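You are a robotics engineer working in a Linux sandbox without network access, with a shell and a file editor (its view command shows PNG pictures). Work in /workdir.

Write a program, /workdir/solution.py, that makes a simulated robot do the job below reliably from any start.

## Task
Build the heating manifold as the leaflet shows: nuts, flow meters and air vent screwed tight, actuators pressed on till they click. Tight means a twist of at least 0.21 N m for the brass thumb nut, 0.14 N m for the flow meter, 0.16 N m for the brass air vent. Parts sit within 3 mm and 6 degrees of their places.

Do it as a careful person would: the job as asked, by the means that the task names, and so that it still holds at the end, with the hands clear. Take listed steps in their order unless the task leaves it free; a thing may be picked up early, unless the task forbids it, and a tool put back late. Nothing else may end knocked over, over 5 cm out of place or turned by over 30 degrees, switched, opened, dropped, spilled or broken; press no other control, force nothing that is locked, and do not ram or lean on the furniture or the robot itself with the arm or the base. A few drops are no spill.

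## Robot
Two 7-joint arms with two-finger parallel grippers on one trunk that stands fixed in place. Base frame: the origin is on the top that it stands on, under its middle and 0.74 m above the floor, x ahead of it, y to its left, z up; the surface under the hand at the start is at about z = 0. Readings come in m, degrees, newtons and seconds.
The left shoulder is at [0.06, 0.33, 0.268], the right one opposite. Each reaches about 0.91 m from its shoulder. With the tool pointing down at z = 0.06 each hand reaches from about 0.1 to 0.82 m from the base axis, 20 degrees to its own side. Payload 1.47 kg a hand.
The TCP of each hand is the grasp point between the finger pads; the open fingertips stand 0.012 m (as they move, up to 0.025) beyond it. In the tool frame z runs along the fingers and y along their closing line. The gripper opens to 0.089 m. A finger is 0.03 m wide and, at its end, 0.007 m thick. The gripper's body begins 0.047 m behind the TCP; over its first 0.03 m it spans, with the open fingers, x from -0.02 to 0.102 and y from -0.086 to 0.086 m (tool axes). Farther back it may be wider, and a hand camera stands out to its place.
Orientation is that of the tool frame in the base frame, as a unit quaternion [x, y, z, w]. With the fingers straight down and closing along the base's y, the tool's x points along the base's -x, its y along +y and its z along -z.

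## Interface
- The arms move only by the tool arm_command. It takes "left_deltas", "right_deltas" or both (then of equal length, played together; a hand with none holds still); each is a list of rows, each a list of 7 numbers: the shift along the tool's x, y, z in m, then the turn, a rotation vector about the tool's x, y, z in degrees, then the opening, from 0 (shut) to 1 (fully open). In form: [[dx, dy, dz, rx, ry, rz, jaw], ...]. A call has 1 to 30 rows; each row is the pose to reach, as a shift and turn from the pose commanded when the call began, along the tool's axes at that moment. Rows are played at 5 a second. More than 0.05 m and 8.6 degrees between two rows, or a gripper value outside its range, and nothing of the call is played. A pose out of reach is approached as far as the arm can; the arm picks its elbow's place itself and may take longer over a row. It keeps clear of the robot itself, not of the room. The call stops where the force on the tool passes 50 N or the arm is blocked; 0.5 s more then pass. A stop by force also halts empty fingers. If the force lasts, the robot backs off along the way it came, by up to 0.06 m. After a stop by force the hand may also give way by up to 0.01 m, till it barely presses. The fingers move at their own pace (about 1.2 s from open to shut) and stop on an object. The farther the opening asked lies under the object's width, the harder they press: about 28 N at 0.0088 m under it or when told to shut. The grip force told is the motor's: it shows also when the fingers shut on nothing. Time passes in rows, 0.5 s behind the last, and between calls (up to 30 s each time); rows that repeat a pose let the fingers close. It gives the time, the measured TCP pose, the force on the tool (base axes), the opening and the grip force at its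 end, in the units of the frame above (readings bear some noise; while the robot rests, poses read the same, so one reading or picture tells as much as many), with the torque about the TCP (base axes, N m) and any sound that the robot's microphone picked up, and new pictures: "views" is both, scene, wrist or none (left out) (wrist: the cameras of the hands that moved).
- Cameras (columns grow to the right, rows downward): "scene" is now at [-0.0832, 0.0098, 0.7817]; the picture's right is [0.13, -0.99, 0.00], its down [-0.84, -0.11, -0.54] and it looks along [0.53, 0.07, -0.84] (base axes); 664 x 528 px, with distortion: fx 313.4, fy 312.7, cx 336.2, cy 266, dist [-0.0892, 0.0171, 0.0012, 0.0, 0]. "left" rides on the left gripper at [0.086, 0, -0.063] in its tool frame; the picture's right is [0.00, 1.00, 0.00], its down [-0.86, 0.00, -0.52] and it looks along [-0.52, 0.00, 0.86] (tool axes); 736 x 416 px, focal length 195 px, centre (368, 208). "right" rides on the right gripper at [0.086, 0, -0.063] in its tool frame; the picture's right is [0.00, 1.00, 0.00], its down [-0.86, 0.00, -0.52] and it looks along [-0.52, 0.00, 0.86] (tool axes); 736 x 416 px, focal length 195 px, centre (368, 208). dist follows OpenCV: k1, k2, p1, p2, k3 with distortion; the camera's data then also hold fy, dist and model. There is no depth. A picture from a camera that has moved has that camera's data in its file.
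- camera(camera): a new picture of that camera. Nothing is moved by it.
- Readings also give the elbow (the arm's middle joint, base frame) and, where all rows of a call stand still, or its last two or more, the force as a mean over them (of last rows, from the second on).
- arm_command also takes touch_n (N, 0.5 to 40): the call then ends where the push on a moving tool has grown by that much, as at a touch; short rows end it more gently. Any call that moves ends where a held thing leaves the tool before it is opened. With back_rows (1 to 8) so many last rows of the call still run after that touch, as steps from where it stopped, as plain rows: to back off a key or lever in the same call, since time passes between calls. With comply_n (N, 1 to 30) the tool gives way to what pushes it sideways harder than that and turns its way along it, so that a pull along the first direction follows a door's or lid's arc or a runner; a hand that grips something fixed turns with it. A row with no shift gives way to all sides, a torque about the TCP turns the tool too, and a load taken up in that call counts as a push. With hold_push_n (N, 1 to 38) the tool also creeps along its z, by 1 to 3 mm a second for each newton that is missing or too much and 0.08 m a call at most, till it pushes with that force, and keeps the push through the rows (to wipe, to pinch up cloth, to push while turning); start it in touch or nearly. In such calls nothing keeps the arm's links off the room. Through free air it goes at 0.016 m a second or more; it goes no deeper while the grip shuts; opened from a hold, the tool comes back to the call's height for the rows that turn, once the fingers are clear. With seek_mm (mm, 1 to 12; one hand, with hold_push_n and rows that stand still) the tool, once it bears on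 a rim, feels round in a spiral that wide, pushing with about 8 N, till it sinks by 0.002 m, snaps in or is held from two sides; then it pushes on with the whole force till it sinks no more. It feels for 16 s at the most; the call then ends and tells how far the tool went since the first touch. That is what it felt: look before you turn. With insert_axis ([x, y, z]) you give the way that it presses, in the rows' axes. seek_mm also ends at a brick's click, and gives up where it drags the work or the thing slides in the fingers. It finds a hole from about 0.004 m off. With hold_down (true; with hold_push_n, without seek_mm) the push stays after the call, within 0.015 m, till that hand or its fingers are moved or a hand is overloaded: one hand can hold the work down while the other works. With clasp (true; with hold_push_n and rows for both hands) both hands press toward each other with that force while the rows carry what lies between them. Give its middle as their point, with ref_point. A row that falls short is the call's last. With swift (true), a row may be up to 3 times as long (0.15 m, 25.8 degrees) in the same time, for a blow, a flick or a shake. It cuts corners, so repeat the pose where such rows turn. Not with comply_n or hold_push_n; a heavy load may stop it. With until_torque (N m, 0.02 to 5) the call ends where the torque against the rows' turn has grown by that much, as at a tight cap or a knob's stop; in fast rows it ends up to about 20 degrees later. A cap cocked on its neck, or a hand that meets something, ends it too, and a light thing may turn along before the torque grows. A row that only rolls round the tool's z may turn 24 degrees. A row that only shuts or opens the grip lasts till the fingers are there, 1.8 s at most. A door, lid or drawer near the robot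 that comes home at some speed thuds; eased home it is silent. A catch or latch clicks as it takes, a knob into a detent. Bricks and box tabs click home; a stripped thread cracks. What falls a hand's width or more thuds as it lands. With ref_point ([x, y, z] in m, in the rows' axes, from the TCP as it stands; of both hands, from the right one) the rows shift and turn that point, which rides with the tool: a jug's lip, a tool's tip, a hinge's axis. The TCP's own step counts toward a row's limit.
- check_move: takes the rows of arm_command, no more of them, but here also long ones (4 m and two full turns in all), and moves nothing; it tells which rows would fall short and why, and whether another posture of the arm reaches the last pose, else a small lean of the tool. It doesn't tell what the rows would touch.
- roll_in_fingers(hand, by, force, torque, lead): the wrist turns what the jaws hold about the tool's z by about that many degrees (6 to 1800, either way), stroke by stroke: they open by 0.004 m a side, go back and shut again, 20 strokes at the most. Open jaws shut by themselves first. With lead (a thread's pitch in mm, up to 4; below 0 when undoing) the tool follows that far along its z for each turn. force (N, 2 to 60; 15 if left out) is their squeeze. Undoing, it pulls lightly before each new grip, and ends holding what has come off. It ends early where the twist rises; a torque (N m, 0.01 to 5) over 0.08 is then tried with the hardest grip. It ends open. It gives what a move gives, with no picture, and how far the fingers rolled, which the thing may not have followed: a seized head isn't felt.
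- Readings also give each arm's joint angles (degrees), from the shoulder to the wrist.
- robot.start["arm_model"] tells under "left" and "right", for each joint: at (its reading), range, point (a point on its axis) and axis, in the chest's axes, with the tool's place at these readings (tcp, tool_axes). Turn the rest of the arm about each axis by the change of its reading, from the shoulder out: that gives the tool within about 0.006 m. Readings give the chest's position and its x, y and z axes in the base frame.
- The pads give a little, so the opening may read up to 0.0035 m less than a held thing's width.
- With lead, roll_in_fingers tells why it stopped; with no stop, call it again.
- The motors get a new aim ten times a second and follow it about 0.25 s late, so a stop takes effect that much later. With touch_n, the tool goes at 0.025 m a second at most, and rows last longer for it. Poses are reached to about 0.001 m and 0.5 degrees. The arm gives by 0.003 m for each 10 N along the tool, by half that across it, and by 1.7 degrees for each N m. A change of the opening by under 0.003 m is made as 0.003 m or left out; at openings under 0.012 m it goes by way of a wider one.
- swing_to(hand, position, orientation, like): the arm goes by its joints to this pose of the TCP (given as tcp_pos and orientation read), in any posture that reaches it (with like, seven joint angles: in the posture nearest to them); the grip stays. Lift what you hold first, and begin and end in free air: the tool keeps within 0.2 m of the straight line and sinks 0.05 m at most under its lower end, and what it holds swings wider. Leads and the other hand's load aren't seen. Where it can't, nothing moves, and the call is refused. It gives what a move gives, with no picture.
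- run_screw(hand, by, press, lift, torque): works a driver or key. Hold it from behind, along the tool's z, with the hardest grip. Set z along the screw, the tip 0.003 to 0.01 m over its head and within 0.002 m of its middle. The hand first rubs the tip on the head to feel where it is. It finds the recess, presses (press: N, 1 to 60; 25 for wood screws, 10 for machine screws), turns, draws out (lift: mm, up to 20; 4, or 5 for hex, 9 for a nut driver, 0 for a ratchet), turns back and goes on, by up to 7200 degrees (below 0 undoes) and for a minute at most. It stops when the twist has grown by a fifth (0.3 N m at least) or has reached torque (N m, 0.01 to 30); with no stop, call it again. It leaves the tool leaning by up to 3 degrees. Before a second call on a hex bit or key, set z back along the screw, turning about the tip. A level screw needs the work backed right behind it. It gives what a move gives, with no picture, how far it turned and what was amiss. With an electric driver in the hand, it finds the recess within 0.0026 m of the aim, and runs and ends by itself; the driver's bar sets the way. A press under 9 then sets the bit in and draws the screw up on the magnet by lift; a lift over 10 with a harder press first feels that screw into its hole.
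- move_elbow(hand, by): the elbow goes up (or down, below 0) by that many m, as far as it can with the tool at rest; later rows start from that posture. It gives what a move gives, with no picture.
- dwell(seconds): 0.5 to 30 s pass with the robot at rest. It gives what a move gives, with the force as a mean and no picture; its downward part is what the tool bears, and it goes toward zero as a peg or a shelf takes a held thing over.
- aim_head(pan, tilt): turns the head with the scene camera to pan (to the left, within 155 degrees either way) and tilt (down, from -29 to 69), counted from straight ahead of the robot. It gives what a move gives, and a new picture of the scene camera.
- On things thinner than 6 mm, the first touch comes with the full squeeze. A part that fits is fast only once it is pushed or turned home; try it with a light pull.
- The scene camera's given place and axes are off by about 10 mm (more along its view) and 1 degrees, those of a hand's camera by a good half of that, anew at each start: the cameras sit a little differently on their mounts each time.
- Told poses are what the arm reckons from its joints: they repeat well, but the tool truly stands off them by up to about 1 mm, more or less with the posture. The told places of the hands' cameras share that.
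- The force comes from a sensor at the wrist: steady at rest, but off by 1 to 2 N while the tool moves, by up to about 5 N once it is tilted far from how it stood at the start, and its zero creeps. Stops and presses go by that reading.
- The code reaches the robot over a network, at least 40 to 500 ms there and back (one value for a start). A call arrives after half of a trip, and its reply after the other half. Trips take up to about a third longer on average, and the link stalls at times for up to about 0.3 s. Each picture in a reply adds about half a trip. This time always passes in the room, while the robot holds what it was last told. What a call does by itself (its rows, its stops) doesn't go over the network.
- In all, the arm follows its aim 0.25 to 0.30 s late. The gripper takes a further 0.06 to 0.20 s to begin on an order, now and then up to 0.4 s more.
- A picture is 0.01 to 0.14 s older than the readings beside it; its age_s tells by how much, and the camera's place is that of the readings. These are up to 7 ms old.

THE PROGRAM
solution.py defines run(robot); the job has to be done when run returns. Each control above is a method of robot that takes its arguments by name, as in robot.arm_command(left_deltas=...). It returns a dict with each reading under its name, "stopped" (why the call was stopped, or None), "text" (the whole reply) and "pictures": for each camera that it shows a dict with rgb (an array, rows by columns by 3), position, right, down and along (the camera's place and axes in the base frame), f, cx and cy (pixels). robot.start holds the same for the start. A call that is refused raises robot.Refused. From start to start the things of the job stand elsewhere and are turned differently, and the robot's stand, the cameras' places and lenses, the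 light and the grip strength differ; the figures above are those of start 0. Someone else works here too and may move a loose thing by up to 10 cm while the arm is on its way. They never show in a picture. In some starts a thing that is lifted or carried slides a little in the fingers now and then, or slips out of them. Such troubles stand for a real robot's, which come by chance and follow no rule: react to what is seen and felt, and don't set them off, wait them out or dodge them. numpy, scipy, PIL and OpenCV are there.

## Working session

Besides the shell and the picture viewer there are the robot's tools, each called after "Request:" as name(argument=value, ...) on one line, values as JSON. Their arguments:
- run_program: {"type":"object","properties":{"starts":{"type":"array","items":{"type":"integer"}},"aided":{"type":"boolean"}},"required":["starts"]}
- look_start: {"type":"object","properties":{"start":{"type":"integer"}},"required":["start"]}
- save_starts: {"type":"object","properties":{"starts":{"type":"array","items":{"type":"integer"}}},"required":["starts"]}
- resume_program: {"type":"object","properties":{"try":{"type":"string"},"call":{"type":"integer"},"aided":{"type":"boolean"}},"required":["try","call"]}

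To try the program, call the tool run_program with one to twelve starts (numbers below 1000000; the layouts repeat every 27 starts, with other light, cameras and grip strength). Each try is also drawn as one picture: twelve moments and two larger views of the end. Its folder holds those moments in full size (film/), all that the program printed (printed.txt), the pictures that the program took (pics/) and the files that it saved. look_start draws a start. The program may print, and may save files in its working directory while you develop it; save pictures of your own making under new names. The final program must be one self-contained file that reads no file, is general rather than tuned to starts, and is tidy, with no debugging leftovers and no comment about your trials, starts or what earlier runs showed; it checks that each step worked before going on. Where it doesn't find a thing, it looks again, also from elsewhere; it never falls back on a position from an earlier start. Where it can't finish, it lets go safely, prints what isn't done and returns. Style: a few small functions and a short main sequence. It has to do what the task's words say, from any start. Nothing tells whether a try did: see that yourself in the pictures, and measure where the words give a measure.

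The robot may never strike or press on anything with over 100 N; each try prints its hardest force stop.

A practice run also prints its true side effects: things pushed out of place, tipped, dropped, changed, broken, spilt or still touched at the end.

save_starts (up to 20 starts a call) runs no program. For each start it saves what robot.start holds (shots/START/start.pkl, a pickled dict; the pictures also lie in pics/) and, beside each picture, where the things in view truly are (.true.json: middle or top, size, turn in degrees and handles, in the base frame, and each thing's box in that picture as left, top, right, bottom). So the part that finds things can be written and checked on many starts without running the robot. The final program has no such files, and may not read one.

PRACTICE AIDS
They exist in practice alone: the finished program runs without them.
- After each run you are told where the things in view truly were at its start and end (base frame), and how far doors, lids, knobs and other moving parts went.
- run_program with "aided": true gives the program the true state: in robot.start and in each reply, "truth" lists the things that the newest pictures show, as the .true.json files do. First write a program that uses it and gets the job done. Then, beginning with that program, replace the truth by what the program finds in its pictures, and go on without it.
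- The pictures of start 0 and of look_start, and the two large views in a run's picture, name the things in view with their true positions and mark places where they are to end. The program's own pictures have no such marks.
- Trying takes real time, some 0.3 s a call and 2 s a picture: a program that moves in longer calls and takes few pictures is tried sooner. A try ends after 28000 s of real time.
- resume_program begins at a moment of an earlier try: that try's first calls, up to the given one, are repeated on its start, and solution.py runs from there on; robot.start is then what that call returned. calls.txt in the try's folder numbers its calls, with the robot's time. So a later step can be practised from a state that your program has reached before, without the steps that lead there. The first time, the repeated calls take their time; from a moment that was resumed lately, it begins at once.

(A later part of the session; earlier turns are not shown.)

```bash
cd /workdir; ls; ls dev tmp | head -150; wc -l dev/p*.py
```

```text
dev
dev_ctx10a
dev_ctx11a
dev_ctx12a
dev_ctx12b
dev_ctx13a
dev_ctx13b
dev_ctx14a
dev_ctx3a
dev_ctx4a
dev_ctx5a
dev_ctx5b
dev_ctx6a
dev_ctx7a
dev_ctx8a
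dev_ctx9a
pics
runs
shots
solution.py
start0
tmp
dev:
__pycache__
ba.py
base.py
build.py
data.py
ds.py
ev.py
geo.py
harness.py
p0_head.py
p1_shapes.py
p2_see.py
p3_arm.py
p4_plan.py
p5_work.py
p6_job.py
rec.py
sheet.py
up.py
view.py

tmp:
a.png
b396.py
bar1.py
bar2.py
bar3.py
bar4.pkl
bar4.py
bar5.py
barlib.py
bars
bench.py
c396.py
cal.pkl
cal1.py
cal2.py
cal3.py
cal4.py
cal5.py
cal_0.pkl
cal_1.pkl
cal_10.pkl
cal_11.pkl
cal_12.pkl
cal_13.pkl
cal_14.pkl
cal_15.pkl
cal_16.pkl
cal_17.pkl
cal_18.pkl
cal_19.pkl
cal_2.pkl
cal_20.pkl
cal_21.pkl
cal_22.pkl
cal_23.pkl
cal_24.pkl
cal_25.pkl
cal_26.pkl
cal_3.pkl
cal_4.pkl
cal_5.pkl
cal_6.pkl
cal_7.pkl
cal_8.pkl
cal_9.pkl
check.py
check_before.py
cl.py
clean.py
close.pkl
close.py
close2.pkl
col.py
cover.py
d1.py
d2.py
d396.py
dropl.py
dry.out
dry.py
dry.txt
e1.py
e10a.py
e11a.py
e11b.py
e11c.py
e12a.py
e12b.py
e13a.py
e13b.py
e13c.py
e2.py
e396.py
e8a.py
e8b.py
e9a.py
ed1.py
edit.py
endsheet.py
ev1.py
ex1.py
ex2.py
f396.py
f_009_start3.txt
f_009_start6.txt
fin.py
find1.py
find2.py
found_0.pkl
found_009_start15.pkl
found_009_start3.pkl
found_009_start5.pkl
found_009_start6.pkl
found_1.pkl
found_10.pkl
found_11.pkl
found_12.pkl
found_13.pkl
found_14.pkl
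found_15.pkl
found_16.pkl
found_17.pkl
found_18.pkl
found_19.pkl
found_2.pkl
found_20.pkl
found_21.pkl
found_22.pkl
found_23.pkl
found_24.pkl
found_25.pkl
found_26.pkl
found_3.pkl
found_4.pkl
found_5.pkl
found_6.pkl
found_7.pkl
found_8.pkl
found_9.pkl
fp.py
gather.py
inj.py
inj2.py
insp1.pkl
insp1.py
insp2.py
insp3.py
    92 dev/p0_head.py
   288 dev/p1_shapes.py
   529 dev/p2_see.py
   272 dev/p3_arm.py
   372 dev/p4_plan.py
   322 dev/p5_work.py
   274 dev/p6_job.py
  2149 total
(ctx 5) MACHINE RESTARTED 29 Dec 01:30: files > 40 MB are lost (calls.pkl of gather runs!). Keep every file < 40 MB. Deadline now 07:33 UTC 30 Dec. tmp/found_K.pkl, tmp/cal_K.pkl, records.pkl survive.
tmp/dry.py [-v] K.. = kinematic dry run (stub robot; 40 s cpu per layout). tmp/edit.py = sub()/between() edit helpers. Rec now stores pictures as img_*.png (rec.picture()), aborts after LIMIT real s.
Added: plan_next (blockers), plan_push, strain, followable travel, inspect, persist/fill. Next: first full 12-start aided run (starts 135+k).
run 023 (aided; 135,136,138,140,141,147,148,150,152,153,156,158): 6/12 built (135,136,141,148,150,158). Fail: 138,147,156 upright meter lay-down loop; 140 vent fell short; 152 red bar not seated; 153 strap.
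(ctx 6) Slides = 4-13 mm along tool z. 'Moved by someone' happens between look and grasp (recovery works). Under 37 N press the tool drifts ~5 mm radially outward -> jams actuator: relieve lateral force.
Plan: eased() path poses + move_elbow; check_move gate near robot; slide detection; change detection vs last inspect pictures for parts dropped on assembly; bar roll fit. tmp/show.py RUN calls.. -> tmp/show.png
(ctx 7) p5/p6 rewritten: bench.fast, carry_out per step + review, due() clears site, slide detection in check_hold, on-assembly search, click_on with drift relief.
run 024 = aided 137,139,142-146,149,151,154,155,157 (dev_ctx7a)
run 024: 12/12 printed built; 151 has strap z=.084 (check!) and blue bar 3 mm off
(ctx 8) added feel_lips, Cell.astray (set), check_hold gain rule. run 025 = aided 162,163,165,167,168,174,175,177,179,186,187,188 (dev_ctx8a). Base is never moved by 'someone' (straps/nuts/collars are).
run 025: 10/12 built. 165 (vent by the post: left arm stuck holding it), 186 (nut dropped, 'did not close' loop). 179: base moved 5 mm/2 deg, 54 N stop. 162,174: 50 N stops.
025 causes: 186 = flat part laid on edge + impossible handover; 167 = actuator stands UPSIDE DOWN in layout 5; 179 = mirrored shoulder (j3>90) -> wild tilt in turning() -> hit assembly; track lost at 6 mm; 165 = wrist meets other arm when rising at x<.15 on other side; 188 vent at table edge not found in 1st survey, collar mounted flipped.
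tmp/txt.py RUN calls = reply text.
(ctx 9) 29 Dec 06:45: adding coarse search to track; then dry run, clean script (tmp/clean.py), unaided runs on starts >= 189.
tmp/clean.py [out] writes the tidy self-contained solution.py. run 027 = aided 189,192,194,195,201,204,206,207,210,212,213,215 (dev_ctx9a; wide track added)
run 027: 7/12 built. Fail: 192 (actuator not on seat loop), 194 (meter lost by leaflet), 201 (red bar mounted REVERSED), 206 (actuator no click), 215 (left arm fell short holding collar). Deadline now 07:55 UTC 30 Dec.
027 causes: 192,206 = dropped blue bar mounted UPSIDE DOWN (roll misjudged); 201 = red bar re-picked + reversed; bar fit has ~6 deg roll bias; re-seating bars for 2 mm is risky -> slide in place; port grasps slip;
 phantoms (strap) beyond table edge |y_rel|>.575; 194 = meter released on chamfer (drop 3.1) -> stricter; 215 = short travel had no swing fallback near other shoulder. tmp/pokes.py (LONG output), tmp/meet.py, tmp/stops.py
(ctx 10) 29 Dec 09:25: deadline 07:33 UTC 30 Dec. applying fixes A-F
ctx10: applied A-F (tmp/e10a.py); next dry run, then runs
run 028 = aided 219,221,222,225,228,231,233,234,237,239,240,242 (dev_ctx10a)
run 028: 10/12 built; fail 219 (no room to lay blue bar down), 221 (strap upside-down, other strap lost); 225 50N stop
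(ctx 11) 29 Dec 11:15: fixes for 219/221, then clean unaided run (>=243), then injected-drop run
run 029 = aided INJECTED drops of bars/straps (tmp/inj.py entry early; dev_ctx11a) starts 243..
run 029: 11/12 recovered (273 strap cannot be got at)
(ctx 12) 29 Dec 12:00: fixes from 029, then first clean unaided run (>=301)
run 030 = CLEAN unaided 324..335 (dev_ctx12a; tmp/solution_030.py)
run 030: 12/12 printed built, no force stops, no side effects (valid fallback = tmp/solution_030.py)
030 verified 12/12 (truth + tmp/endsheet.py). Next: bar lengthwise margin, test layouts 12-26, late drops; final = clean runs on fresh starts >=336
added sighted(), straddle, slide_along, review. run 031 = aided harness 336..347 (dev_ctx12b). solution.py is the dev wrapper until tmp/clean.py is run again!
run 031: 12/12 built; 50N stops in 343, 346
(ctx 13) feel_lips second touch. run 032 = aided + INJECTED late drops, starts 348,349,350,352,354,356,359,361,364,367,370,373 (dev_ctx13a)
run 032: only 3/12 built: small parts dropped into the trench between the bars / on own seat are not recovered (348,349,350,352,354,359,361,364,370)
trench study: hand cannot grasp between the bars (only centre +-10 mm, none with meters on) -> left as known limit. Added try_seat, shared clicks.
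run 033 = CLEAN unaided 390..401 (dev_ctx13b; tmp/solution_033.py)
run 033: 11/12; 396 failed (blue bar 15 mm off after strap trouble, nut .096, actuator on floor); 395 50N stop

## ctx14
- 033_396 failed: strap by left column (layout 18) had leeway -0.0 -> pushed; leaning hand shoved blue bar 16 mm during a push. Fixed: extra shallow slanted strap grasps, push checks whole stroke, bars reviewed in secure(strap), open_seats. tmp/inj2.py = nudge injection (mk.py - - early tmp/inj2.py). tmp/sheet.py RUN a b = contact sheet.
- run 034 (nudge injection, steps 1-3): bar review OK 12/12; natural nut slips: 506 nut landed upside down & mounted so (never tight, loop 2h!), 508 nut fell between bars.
```

```bash
cd /workdir; cat dev/p6_job.py
```

```text
# ---------------------------------------------------------------- the job

def slide_on(cell, arm, seat):
    """Brings the held part over its seat and feels it down past the rim."""
    bench, joint = cell.bench, JOINTS[seat.kind]
    turns = range(0, 360, 15) if seat.kind in ROUND else (0, 180) if seat.kind == "strap" else (0,)
    resting = bench.place_of(seat, joint.rest)
    turn = resting.inv() @ plan_approach(bench, arm, resting, arm.held.pose.inv(), arm.width, turns)
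    height = lambda: (arm.pose.p - over(0).p)[2] / MM

    def over(above, offset=0 * X):
        """The tool's pose for the part at this height and offset (mm); a bar is swung round rather than shifted along itself."""
        aside = Pose(offset * Y * MM, spin(Z, np.degrees(offset[0] / STUD))) if seat.kind in BARS else Pose(offset * MM)
        return bench.place_of(seat, above) @ aside @ turn @ arm.held.pose.inv()

    def poke(offset, force):
        up = joint.rim + 6 if seat.kind in BARS else min(height() + 4, joint.rim + 6)
        lifted = arm.aim.shifted(Z * max(0, up - height()) * MM)
        arm.follow(arm.line(lifted) + arm.line(over(up, offset), start=lifted))
        arm.feel(over(joint.rest - 6, offset), force, 0.003)
        note("poke", offset[:2], height(), (arm.pose.p - over(0).p)[:2] / MM, arm.force)
        return height()

    for first, share in ((0, 0.8), (45, 0.7)):
        arm.rise(max(0, joint.rim + 10 - height()) * MM * bool(first))
        cell.go(arm, over(joint.rim + 18))
        picture = arm.look()
        cell.check_hold(arm, picture)
        cell.track([picture], bench.place_of(seat).p, arm.held.at(picture.tool @ arm.held.pose))
        drop = joint.rim - joint.rest
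        limit = poke(5 * unit(resting.R.T @ over(0).R[:, 1] * [1, 1, 0]), 3) - share * drop if drop < 9 else joint.rest + 6
        for offset in [0 * X] + [1.5 * spin(Z, first + heading) @ X for heading in (0, 180, 90, 270)]:
            if poke(offset, 8) < limit:
                return
    poke(0 * X, 4)
    arm.play([arm.aim] * 10, hold_push_n=8, seek_mm=5, insert_axis=(-arm.aim.R[2]).tolist())
    note("sought", height(), (arm.pose.p - over(0).p)[:2] / MM, tail(arm))
    if height() > limit:
        raise Trouble(f"the {seat.kind} did not slide onto its seat")


def tail(arm):
    return arm.reply["text"].split("head pan")[1][20:130]


def place(cell, seats):
    """Puts a part on one of the seats; returns that seat."""
    arm = cell.fetch(sorted({seat.kind for seat in seats}))
    checkpoint(cell, "h")
    seat = next(seat for seat in seats if seat.kind == arm.held.kind)
    cell.rolled[seat] = 0.0
    cell.clicks.clear()
    slide_on(cell, arm, seat)
    cell.bench.mount(seat)
    arm.let_go(0.010)
    checkpoint(cell, "s")
    return seat


def inspect(cell, seat):
    """Makes sure that the part sits on its seat, else it counts as loose again; returns how far a bar lies along its slots."""
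    bench, arm, part = cell.bench, cell.busy, cell.bench.mounted[seat]
    pictures = cell.look_at(arm, part, plan_overhead(arm, part.middle, range(0, 360, 180 if seat.kind in BARS else 15)))
    del bench.mounted[seat]
    cell.track(pictures, part.middle, part)
    record("confirm", part, arm)
    others = bench.others()
    bench.mount(seat)
    part = bench.mounted[seat]
    found = sighted(part, pictures, others)
    off, there = part.pose.step_to(found.pose), (np.ravel(likeness(found, pictures, others)) > (0.3, 0.26)).all()
    note("inspect", seen(found), off[:3] / MM, np.degrees(off[3:]), likeness(found, pictures, others))
    play = np.array([22 if seat.kind in BARS else 3, 3, 3]) * MM
    askew = (np.abs(off[:3]) > play).any() or np.linalg.norm(off[3:]) > np.radians(4)
    if not there or found.kind != seat.kind or askew and seat.kind not in ROUND:
        bench.unmount(seat, *[found] * int(there))
        raise Trouble(f"the {seat.kind} does not sit on its seat")
    lengthwise = off[0] * (seat.kind in BARS)
    bench.mount(seat, lengthwise)
    return lengthwise


def reach_over(cell, arm, part, tool, width, spot=(0, 0, 0)):
    """Brings the hand over a spot on a mounted part, turned so that it has room; returns the tool's pose there."""
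    turns = range(0, 360, 180 if part.kind in BARS else 15)
    goal = plan_approach(cell.bench, arm, part.pose @ Pose(spot), tool, width, turns, part) @ tool
    cell.go(arm, goal.back(0.05))
    return goal


def straddle(cell, arm, part):
    """Feels down on both sides of a mounted part with the fingers just open; returns the tool's pose there."""
    grasp = min(grasps(part.kind, Z, True), key=lambda grasp: grasp.cost)
    arm.opening = grasp.width + 0.012
    goal = reach_over(cell, arm, part, grasp.pose, grasp.width)
    if arm.feel(goal, 7) > 2.5 * MM:
        arm.failed.append(goal)
        arm.rise(0.05)
        raise Trouble(f"the fingers did not get round the {part.kind}")
    return goal


def slide_along(cell, arm, bar, by):
    """Grips a bar where it lies and slides it along its slots by so much."""
    straddle(cell, arm, bar)
    arm.grip(arm.width - 0.023)
    along = bar.pose.R[:, 0]
    end = arm.pose.p @ along + by
    for _ in range(3):
        if abs(rest := end - arm.pose.p @ along) > 0.5 * MM:
            arm.feel(arm.aim.shifted(rest * along), 15, 0.002)
            note("slid", rest / MM, (end - arm.pose.p @ along) / MM, arm.force)
    arm.let_go(0.010)


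def review(cell, seat):
    """Inspects a part, and slides a bar till it lies in the middle of its slots."""
    for tolerance in (1.3 * MM, 1.3 * MM, 1.8 * MM, 2.2 * MM):
        if abs(lengthwise := inspect(cell, seat)) < tolerance:
            return
        slide_along(cell, cell.busy, cell.bench.mounted[seat], -lengthwise)
    cell.bench.unmount(seat, cell.bench.mounted[seat].moved())
    raise Trouble(f"the {seat.kind} does not come to the middle of its slots")


def touch(cell, arm, part, spot, opening):
    """Feels down onto a spot on a mounted part with the fingertips; returns where the tool should have stopped."""
    arm.opening = opening
    goal = reach_over(cell, arm, part, Pose(Z * fingertip(opening), DOWN), opening, spot)
    arm.feel(goal.back(-0.008), 4, 0.003)
    return goal


def feel_lips(cell, arm, seat):
    """Makes sure that the strap lies flat and with its lips down; if it does not, it counts as loose again."""
    strap = cell.bench.mounted[seat]

    def proud(x):
        goal = touch(cell, arm, strap, (x, 0, 0.010), 0.0)
        by = (arm.pose.p - goal.p)[2]
        note("lips", x / MM, by / MM)
        arm.rise(0.04)
        return by

    if (end := proud(0.063)) > 3 * MM:
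        on_back = proud(0.040) < end - 2.5 * MM
        cell.bench.unmount(seat, strap.at(strap.pose @ (Pose(Z * 0.010, spin(X, 180)) if on_back else Pose(Z * 0.003))))
        raise Trouble("the strap lies on its back" if on_back else "the strap does not lie flat")


def tighten(cell, arm, seat):
    """Screws the part down till it holds well over the twist that counts as tight, twice in a row."""
    part, joint = cell.bench.mounted[seat], JOINTS[seat.kind]
    goal = straddle(cell, arm, part)
    travel, holds, rolled = 360 * joint.rest / joint.pitch, 0, 0.0
    while holds < 2 and rolled < 1.6 * travel:
        why = arm.call("roll_in_fingers", hand=arm.side, by=min(travel, 1800), force=20,
                       torque=1.5 * joint.tight, lead=joint.pitch)
        arm.aim, arm.opening = arm.pose, arm.width
        note("roll", arm.pose.p / MM, tail(arm))
        rolled += arm.reply["fingers rolled"]
        holds = holds + 1 if why and "torque" in why else 0
        if why and not holds:
            break
    cell.rolled[seat] += rolled
    arm.let_go(0.004)
    if holds < 2 or cell.rolled[seat] < 0.5 * travel:
        arm.failed.append(goal)
        raise Trouble(f"the {seat.kind} did not get tight")


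def click_on(cell, arm, seat):
    """Presses on the part's top with the shut fingers, harder and harder and giving way sideways, till it clicks."""
    part = cell.bench.mounted[seat]
    goal = touch(cell, arm, part, Z * part.shape.corners[:, 2].max(), 0.014)
    start, drift = arm.pose.p, 0.0
    for force in range(10, 39, 4):
        if not cell.clicks:
            arm.play([arm.aim.shifted(-drift)] * 6, hold_push_n=force)
            drift = (arm.pose.p - start - 0.15 * MM * arm.force) * [1, 1, 0]
            note("press", force, arm.pose.p / MM, arm.force, drift / MM, tail(arm))
    arm.rise(0.04)
    if not cell.clicks:
        arm.failed.append(goal)
        raise Trouble(f"the {seat.kind} did not click")


def secure(cell, seat):
    """Checks the part on its seat and makes it fast. Under a strap, the bars may have been nudged along their slots."""
    joint = JOINTS[seat.kind]
    for due in [*LEAFLET[0], seat] if seat.kind == "strap" else [seat]:
        review(cell, due)
    if seat.kind == "strap":
        feel_lips(cell, cell.busy, seat)
    elif joint.rest:
        (tighten if joint.pitch else click_on)(cell, cell.busy, seat)
        cell.bench.mounted[seat].pose = cell.bench.place_of(seat)
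    cell.bench.fast.add(seat)


def try_seat(cell, seat):
    """Looks whether a lost part has fallen onto this seat; if so, it counts as mounted."""
    cell.bench.mount(seat)
    with contextlib.suppress(Trouble):
        inspect(cell, seat)


def regroup(cell, step, mishaps):
    """After a mishap, finds out where things are. A lost part of this step may lie in the way, so it is sought repeatedly."""
    bench, spot, shift = cell.bench, cell.busy.pose.p, 0.02 * (mishaps % 3 - 1)
    lost = lambda: [seat for seat in step if seat.kind in bench.missing() and seat not in bench.mounted]
    cell.recover(shift)
    for seat in step:
        if seat in lost() and np.linalg.norm((bench.place_of(seat).p - spot)[:2]) < 0.03:
            try_seat(cell, seat)
    if lost() or mishaps % 4 == 0:
        cell.survey(shift)
    if lost() and mishaps % 3:
        raise Trouble("a part is lost")


def open_seats(bench, last):
    """The seats of the earliest step, up to this one, that are still to be done."""
    steps = ([seat for seat in step if seat not in bench.fast] for step in LEAFLET[:LEAFLET.index(last) + 1])
    return next(filter(None, steps), [])


def carry_out(cell, step, mishaps):
    """Fills the seats of one step of the leaflet, and looks over the parts that merely lie in theirs."""
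    bench = cell.bench
    if mishaps:
        regroup(cell, open_seats(bench, step), mishaps)
    while seats := open_seats(bench, step):
        checkpoint(cell, -1)
        secure(cell, next((seat for seat in seats if seat in bench.mounted), None) or place(cell, seats))
    for seat in step:
        if not JOINTS[seat.kind].rest:
            review(cell, seat)


def persist(action, tries):
    """Calls the action, with the number of mishaps so far, till it works."""
    for mishaps in range(tries):
        try:
            return action(mishaps)
        except Trouble as trouble:
            note("TROUBLE", trouble)
            if mishaps == tries - 1:
                raise
            print(f"Trying again, as {trouble}.")


def run(robot):
    cell = Cell(robot)
    try:
        if not restore(cell):
            persist(lambda mishaps: cell.survey(0.0, cell.calibrate(0.015 * mishaps * (-1) ** mishaps)), 4)
        for step in remaining(LEAFLET):
            persist(functools.partial(carry_out, cell, step), 8 + 2 * len(step))
        print("The manifold is built.")
    except Trouble as trouble:
        print(f"Stopped: {trouble}.")
        print("Not done:", ", ".join(seat.kind for step in LEAFLET for seat in step
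                                     if not cell.bench or seat not in cell.bench.fast))
        with contextlib.suppress(Trouble):
            persist(lambda _: cell.empty_hands(), 3)
    for arm in cell.arms:
        with contextlib.suppress(Trouble):
            if arm.held:
                arm.feel(arm.aim.shifted(-Z * arm.aim.p[2]), 4)
                arm.let_go()
            persist(lambda _: cell.park(arm), 2)
```

```bash
cd /workdir; cat dev/p5_work.py
```

```text
# ---------------------------------------------------------------- looking and handling

def note(*words):
    pass


def eye_at(x, y, z, heading, lean):
    """The tool pose that puts the camera at this place."""
    R = pointing_down(heading, lean)
    return Pose(np.array([x, y, z]) - R @ CAMERA.p, R)


def views_around(arm, centre):
    """Tool poses from which the base, standing at the centre, is seen from four sides."""
    sides = (-0.12, 0, 0.3, 0, 0), (-0.02, 0.08, 0.21, -90, 12), (0.04, 0, 0.26, -180, 18), (-0.02, -0.08, 0.2, -270, 18)
    return [eye_at(centre[0] + x, centre[1] + arm.sign * y, z, heading * arm.sign, lean) for x, y, z, heading, lean in sides]


class Cell:
    """Both arms at the bench."""

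    def __init__(self, robot):
        self.clicks, self.rolled, self.astray = [], collections.Counter(), set()
        self.arms = [Arm(robot, side, self.clicks) for side in ("left", "right")]
        self.bench, self.busy = None, self.arms[0]

    def other(self, arm):
        return self.arms[arm is self.arms[0]]

    def go(self, arm, goal):
        """The nook between the robot's post and the other shoulder is entered and left from the front, without rising."""
        nooks = [pose for pose in (arm.aim, goal) if pose.p[0] < 0.16 and arm.sign * pose.p[1] < 0]
        for stop in [pose.shifted(X * (0.17 - pose.p[0])) for pose in nooks if len(nooks) == 1] + [goal]:
            arm.travel(stop, clear_height(self.bench, arm, stop) if self.bench else 0.3)

    def park(self, arm):
        if not arm.parked():
            self.go(arm, arm.home)

    def use(self, arm):
        self.park(self.other(arm))
        self.busy = arm
        return arm

    # ------------------------------------------------------------ looking

    def calibrate(self, shift):
        """Each hand camera looks at the base from four sides; returns these pictures."""
        taken, bases, centre = [], [], np.array([0.4, 0.02])
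        for arm in self.arms:
            pictures, arm.mount = [], Pose()
            for side in range(4):
                self.use(arm).travel(views_around(arm, centre + shift)[side], 0.0)
                pictures.append(arm.look())
                centre = rough_base(pictures[0]).pose.p[:2]
            arm.mount, base, miss = calibrate(pictures)
            note(arm.side, "base", base.p / MM, np.degrees(rotvec(base.R)[2]), "miss", miss, arm.mount.p / MM)
            if miss > 0.8:
                raise Trouble("the base was not seen clearly")
            for picture in pictures:
                picture.camera = picture.told @ arm.mount
            taken += pictures
            bases.append(base)
        self.bench = Bench(bases[0].nudged(bases[0].step_to(bases[1]) / 2))
        return taken

    def survey(self, shift, pictures=()):
        """Looks over the whole bench for the loose parts anew. A strap on its back is kept in mind, as only touch tells that."""
        pictures = list(pictures)
        for arm in (self.busy, self.other(self.busy)):
            for x, y, heading in ((0.17, 0.09, 0), (0.27, 0.27, -90), (0.17, 0.5, -45),
                                  (0.33, 0.44, -90), (0.5, 0.45, -90), (0.47, 0.25, -90)):
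                view = eye_at(x + shift, arm.sign * y + shift, 0.27, heading * arm.sign, 12)
                if arm.strain(view) is not None:
                    self.use(arm).travel(view, 0.22)
                    pictures.append(arm.look())
        self.bench.loose = [thing for thing in self.bench.loose if thing.kind == "strap" and thing.pose.axis[2] < -0.5]
        for picture in pictures:
            picture.explain(self.bench.assembly)
        self.search(pictures, self.bench.low, self.bench.high)
        self.bench.doubted = []
        note("found", *(seen(thing) for thing in self.bench.loose), self.bench.missing(self.arms))

    def search(self, pictures, low, high):
        """Looks in the pictures for the parts whose places are not known: on the bench and, after a drop, on the assembly."""
        bench, centre = self.bench, self.bench.base.pose.p[:2]
        low, high = np.maximum(low, bench.low), np.minimum(high, bench.high)
        near, far = np.maximum(low, centre - (0.11, 0.18)), np.minimum(high, centre + (0.11, 0.18))
        for bars, cell in ((True, 6 * MM), (False, 3 * MM)):
            while (high > low + 0.03).all() and (wanted := {kind: n for kind, n in bench.missing(self.arms).items()
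                                                            if (kind in BARS) == bars}):
                surveys = [Survey(pictures, bench.others(), low, high, bench.floors, cell)]
                if self.astray & set(wanted) and (far > near + 0.03).all():
                    surveys.append(AssemblySurvey(pictures, bench.fixed + bench.loose, near, far, cell))
                found = find(wanted, surveys, pictures, bench.others(), bench.ground, self.astray)
                bench.loose += found
                if not found:
                    break

    def look_around(self, arm, shift):
        """Pictures of the assembly from four sides."""
        arm.opening, pictures = FULL_OPEN, []
        for view in views_around(arm, self.bench.base.pose.p + shift):
            view = view.shifted(Z * max(0.02, lift_needed(self.bench, hand_for(view, FULL_OPEN, 0))))
            if arm.strain(view) is not None:
                self.go(arm, view)
                pictures.append(arm.look())
        return pictures

    def look_at(self, arm, thing, tool):
        """Two close pictures of a thing, on the way to this pose of the tool."""
        arm.opening, pictures = FULL_OPEN, []
        for view in plan_views(self.bench, arm, thing, tool):
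            self.go(arm, view)
            pictures.append(arm.look())
        return pictures

    def refresh(self, pictures, centre, reach):
        """Brings the loose parts around the centre up to date; someone may have moved them."""
        bench = self.bench
        for picture in pictures:
            picture.explain(bench.assembly)
        for old in sorted(bench.loose, key=lambda thing: thing.distance(centre)):
            others, distance = bench.others(old), old.distance(centre)
            clear = distance < 0.1 and all(picture.shows(old.corners, others).mean() > 0.7 for picture in pictures)
            if distance <= 0 or clear and (distance < 0.06 or merit(old, pictures, others) < 0):
                new = polished(old, pictures, others, bench.ground)
                bench.loose.remove(old)
                if merit(new, pictures, others) > 0:
                    bench.loose.append(new)
                else:
                    note("gone", seen(old), likeness(new, pictures, others))
        self.search(pictures, centre[:2] - reach, centre[:2] + reach)

    def track(self, pictures, near, *others):
        """Finds where the assembly stands now, as its plate is loose on the mat."""
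        bench = self.bench
        things = [bench.base, *([thing for thing in bench.mounted.values() if thing.distance(near) < 0.06]
                                or bench.mounted.values())]
        motion = displacement(things, pictures, [*others, *bench.others(*things)], Pose(near))
        for thing in bench.assembly:
            thing.pose = motion @ thing.pose
        note("track", (motion(near) - near)[:2] / MM, np.degrees(rotvec(motion.R)[2]), "base", bench.base.pose.p[:2] / MM,
             *(likeness(thing, pictures, bench.others(thing)) for thing in things[:3]))

    # ------------------------------------------------------------ handling

    def pick(self, kinds):
        """Takes the easiest loose part of these kinds, or a thing that is in its way; returns the arm that holds it."""
        bench = self.bench
        for turn in range(4):
            if not (wanted := bench.due(kinds)):
                break
            thing, plan = plan_next(bench, wanted, self.arms)
            if not plan:
                if thing := self.look_closer(wanted[turn % len(wanted)]):
                    self.push(thing)
                continue
            arm = self.use(plan[1])
            pictures = self.look_at(arm, thing, thing.pose @ plan[2].pose)
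            record("look", thing, arm)
            self.refresh(pictures, thing.middle, 0.15 + thing.shape.reach)
            for same in bench.loose:
                if same.kind == thing.kind and np.linalg.norm(same.middle - thing.middle) < 0.025:
                    if (now := plan_pick(bench, same, [arm])) and (turn or now[0] < plan[0] + 60):
                        self.take(same, *now)
                        return arm
        raise Trouble(f"no {' or '.join(kinds)} was found that can be taken")

    def look_closer(self, thing):
        """Has a close look at a thing that cannot be gripped; returns it as it is seen now, if that is still so."""
        arm = self.use(self.arms[int(thing.middle[1] < 0)])
        self.refresh(self.look_at(arm, thing, plan_overhead(arm, thing.middle + Z * 0.05)), thing.middle, 0.15)
        near = [same for same in self.bench.loose
                if same.kind == thing.kind and np.linalg.norm(same.middle - thing.middle) < 0.025]
        return next((same for same in near if not plan_pick(self.bench, same, self.arms)), None)

    def push(self, thing):
        """Pushes a thing towards the open. One that cannot be got at is doubted, and the part is sought elsewhere."""
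        if not (plan := plan_push(self.bench, thing, self.arms)):
            self.bench.loose.remove(thing)
            self.bench.doubted.append(thing)
            raise Trouble(f"the {thing.kind} cannot be got at")
        arm, begin, end = plan
        self.use(arm).opening = 0.0
        self.go(arm, begin.back(0.05))
        if arm.feel(begin, 5) < 3 * MM:
            arm.feel(end, 10)
        note("push", seen(thing), (arm.pose.p - begin.p) / MM)
        arm.failed.append(begin)
        arm.play(arm.line(arm.aim.back(0.04), 0.01))
        self.refresh(self.look_at(arm, thing, begin), thing.middle, 0.15)

    def take(self, thing, cost, arm, grasp, spare):
        tool = thing.pose @ grasp.pose
        note("take", seen(thing), arm.side, "tilt", round(angle(tool.axis, -Z)), "cost", round(cost), "fits", int(grasp.fits), "spare", spare / MM)
        arm.opening = min(grasp.width + spare, FULL_OPEN)
        self.go(arm, tool.back(0.055))
        self.bench.loose.remove(thing)
        unloaded = arm.force[2]
        self.close_on(arm, thing, grasp)
        arm.move(arm.aim.shifted(Z * 0.008), 0.004)
        if unloaded - arm.force[2] > (13 if thing.kind in BARS else 6):
            arm.failed.append(tool)
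            arm.feel(arm.aim.shifted(Z * -0.008), 20)
            arm.let_go()
            raise Trouble(f"the {thing.kind} is caught on something")
        arm.move(arm.aim.shifted(Z * 0.02).back(0.04), 0.02)
        self.check_hold(arm, arm.look())

    def close_on(self, arm, thing, grasp):
        tool = thing.pose @ grasp.pose
        short = arm.feel(tool, 7)
        if short < grasp.leeway + 2 * MM:
            arm.grip(grasp.width - 0.011)
            if abs(arm.width - grasp.width + 0.5 * MM) < (6 if not grasp.fits else 4.4 if thing.kind in BARS else 3) * MM:
                miss = tool.local(arm.pose.p) * [1, 0, 1]
                arm.held, arm.grasp, arm.held_width = thing.at((grasp.pose @ Pose(miss)).inv()), grasp, arm.width
                arm.hanging = arm.downward()
                return
        arm.failed.append(tool)
        note("short", short / MM, "width", arm.width / MM, grasp.width / MM)
        raise Trouble(f"the fingers did not close on the {thing.kind}")

    def check_hold(self, arm, picture):
        """Looks whether the part has swivelled in the fingers, or slid in one of the ways it has hung since the last look."""
        thing, ways = arm.held.at(picture.tool @ arm.held.pose), (arm.hanging, unit(arm.hanging + arm.downward()), arm.downward())
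        slips = [(way * by * MM, 0) for way in ways for by in range(19)]
        slips += [(Z * by * MM, way * turn) for by in (0, 3, 6, 9) for way in (-1, 1)
                  for turn in range(6, 46, 3) if thing.kind not in ROUND]
        scores = joint_likeness([thing], [picture], [], [picture.tool @ Pose(slide, spin(Y, turn)) @ picture.tool.inv()
                                                         for slide, turn in slips])
        scores -= [60 * np.linalg.norm(slide) * bool(turn) for slide, turn in slips]
        slide, turn = slips[scores.argmax()]
        slid = scores.max() > scores[[np.linalg.norm(slide) < 3.5 * MM and not turn for slide, turn in slips]].max() + 0.25
        record("hold", thing, arm)
        note("hold", seen(thing), likeness(thing, [picture]), arm.width / MM, *(["SLID", slide / MM, turn, scores.max() - scores[0]] * int(slid)))
        if slid:
            arm.held.pose = Pose(0.8 * slide, spin(Y, turn)) @ arm.held.pose
        if slid and turn:
            thing = fit(thing.at(picture.tool @ arm.held.pose), [picture], [],
                        (0.003, 0.0005, 0.003, 0.005, 0.05, 0.005), axes=picture.tool.R)
            arm.held.pose = picture.tool.inv() @ thing.pose
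        arm.hanging = arm.downward()

    def hand_over(self, giver):
        """Passes the part to the other hand, so that it is held in a way from which it can be mounted."""
        taker = self.other(giver)
        grasp, pose = plan_handover(self.bench, giver, taker)
        self.go(giver, pose @ giver.held.pose.inv())
        taker.opening = min(grasp.width + 0.016, FULL_OPEN)
        taker.travel((pose @ grasp.pose).back(0.07), taker.aim.p[2])
        taker.move((pose @ grasp.pose).back(0.04))
        pictures, hands = [giver.look(), taker.look()], [hand_for(arm.pose, arm.width, 0) for arm in self.arms]
        giver.take_stock()
        self.check_hold(giver, pictures[0])
        expected = giver.held.at(giver.pose @ giver.held.pose)
        record("pass", expected, giver)
        swing = min(0.06, 0.002 / expected.shape.reach)
        thing = settle(expected, pictures, hands, (0.002, 0.0005, 0.002, 0.005, swing, 0.005), giver.pose.R)
        thing = fit(thing, pictures, hands, (0.002, 0.001, 0.002, 0.005, swing, 0.005), (3, 2, 2), giver.pose.R)
        note("pass", seen(expected), "->", seen(thing), likeness(thing, pictures, hands))
        taker.move((thing.pose @ grasp.pose).back(0.04))
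        self.close_on(taker, thing, grasp)
        giver.let_go(0.016, 0.08)
        self.use(taker)
        self.check_hold(taker, taker.look())
        return taker

    def fetch(self, kinds):
        """Clears the site and gets a part of these kinds into a hand, ready to be mounted; returns that arm."""
        for _ in range(7):
            arm = next((arm for arm in self.arms if arm.held), None) or self.pick(kinds)
            checkpoint(self, "p")
            if arm.held.kind in kinds and not any(map(self.bench.in_the_way, self.bench.loose)):
                if arm.grasp.fits:
                    return arm
                if passable(arm.held.kind, arm.grasp):
                    return self.hand_over(arm)
            self.lay_down(arm)
        raise Trouble(f"no good hold was had on a {' or '.join(kinds)}")

    def lay_down(self, arm):
        thing = plan_laying_down(self.bench, self.use(arm))
        tool = thing.pose @ arm.held.pose.inv()
        self.go(arm, tool.shifted(Z * 0.025))
        arm.feel(tool.shifted(Z * -0.008), 4, 0.002)
        self.bench.loose.append(at_rest(thing, self.bench.ground))
        arm.let_go()
        note("laid down", seen(thing))

    def empty_hands(self):
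        """Brings the hands into the clear, and lays down what they hold."""
        for arm in self.arms:
            arm.take_stock()
        for arm in sorted(self.arms, key=lambda arm: bool(arm.held)):
            if arm.held and not self.other(arm).held:
                arm.rise(0.055)
                self.lay_down(arm)
            elif not arm.parked():
                arm.held = None
                arm.grip(arm.width + 0.012)
                arm.play(arm.line(arm.aim.back(0.04), 0.02))

    def recover(self, shift):
        """After a mishap: empties the hands, and looks for what has gone astray, where it happened and around the assembly."""
        bench, spot = self.bench, np.r_[self.busy.pose.p[:2], 0.02]
        self.empty_hands()
        if missing := bench.missing(self.arms):
            self.astray.update(missing)
            arm = self.use(self.busy)
            pictures = self.look_at(arm, Thing("nut", Pose(spot)), plan_overhead(arm, spot + Z * 0.05))
            if not bench.on_plate(spot, 0.05):
                self.refresh(pictures, spot, 0.2)
            if bench.missing(self.arms):
                around = self.look_around(arm, shift)
                self.track(around, bench.base.middle)
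                record("around", bench.base, arm)
                self.refresh(pictures + around, spot, 1.0)
                note("around", *(seen(thing) for thing in bench.loose if thing.kind in missing), bench.missing(self.arms))
```

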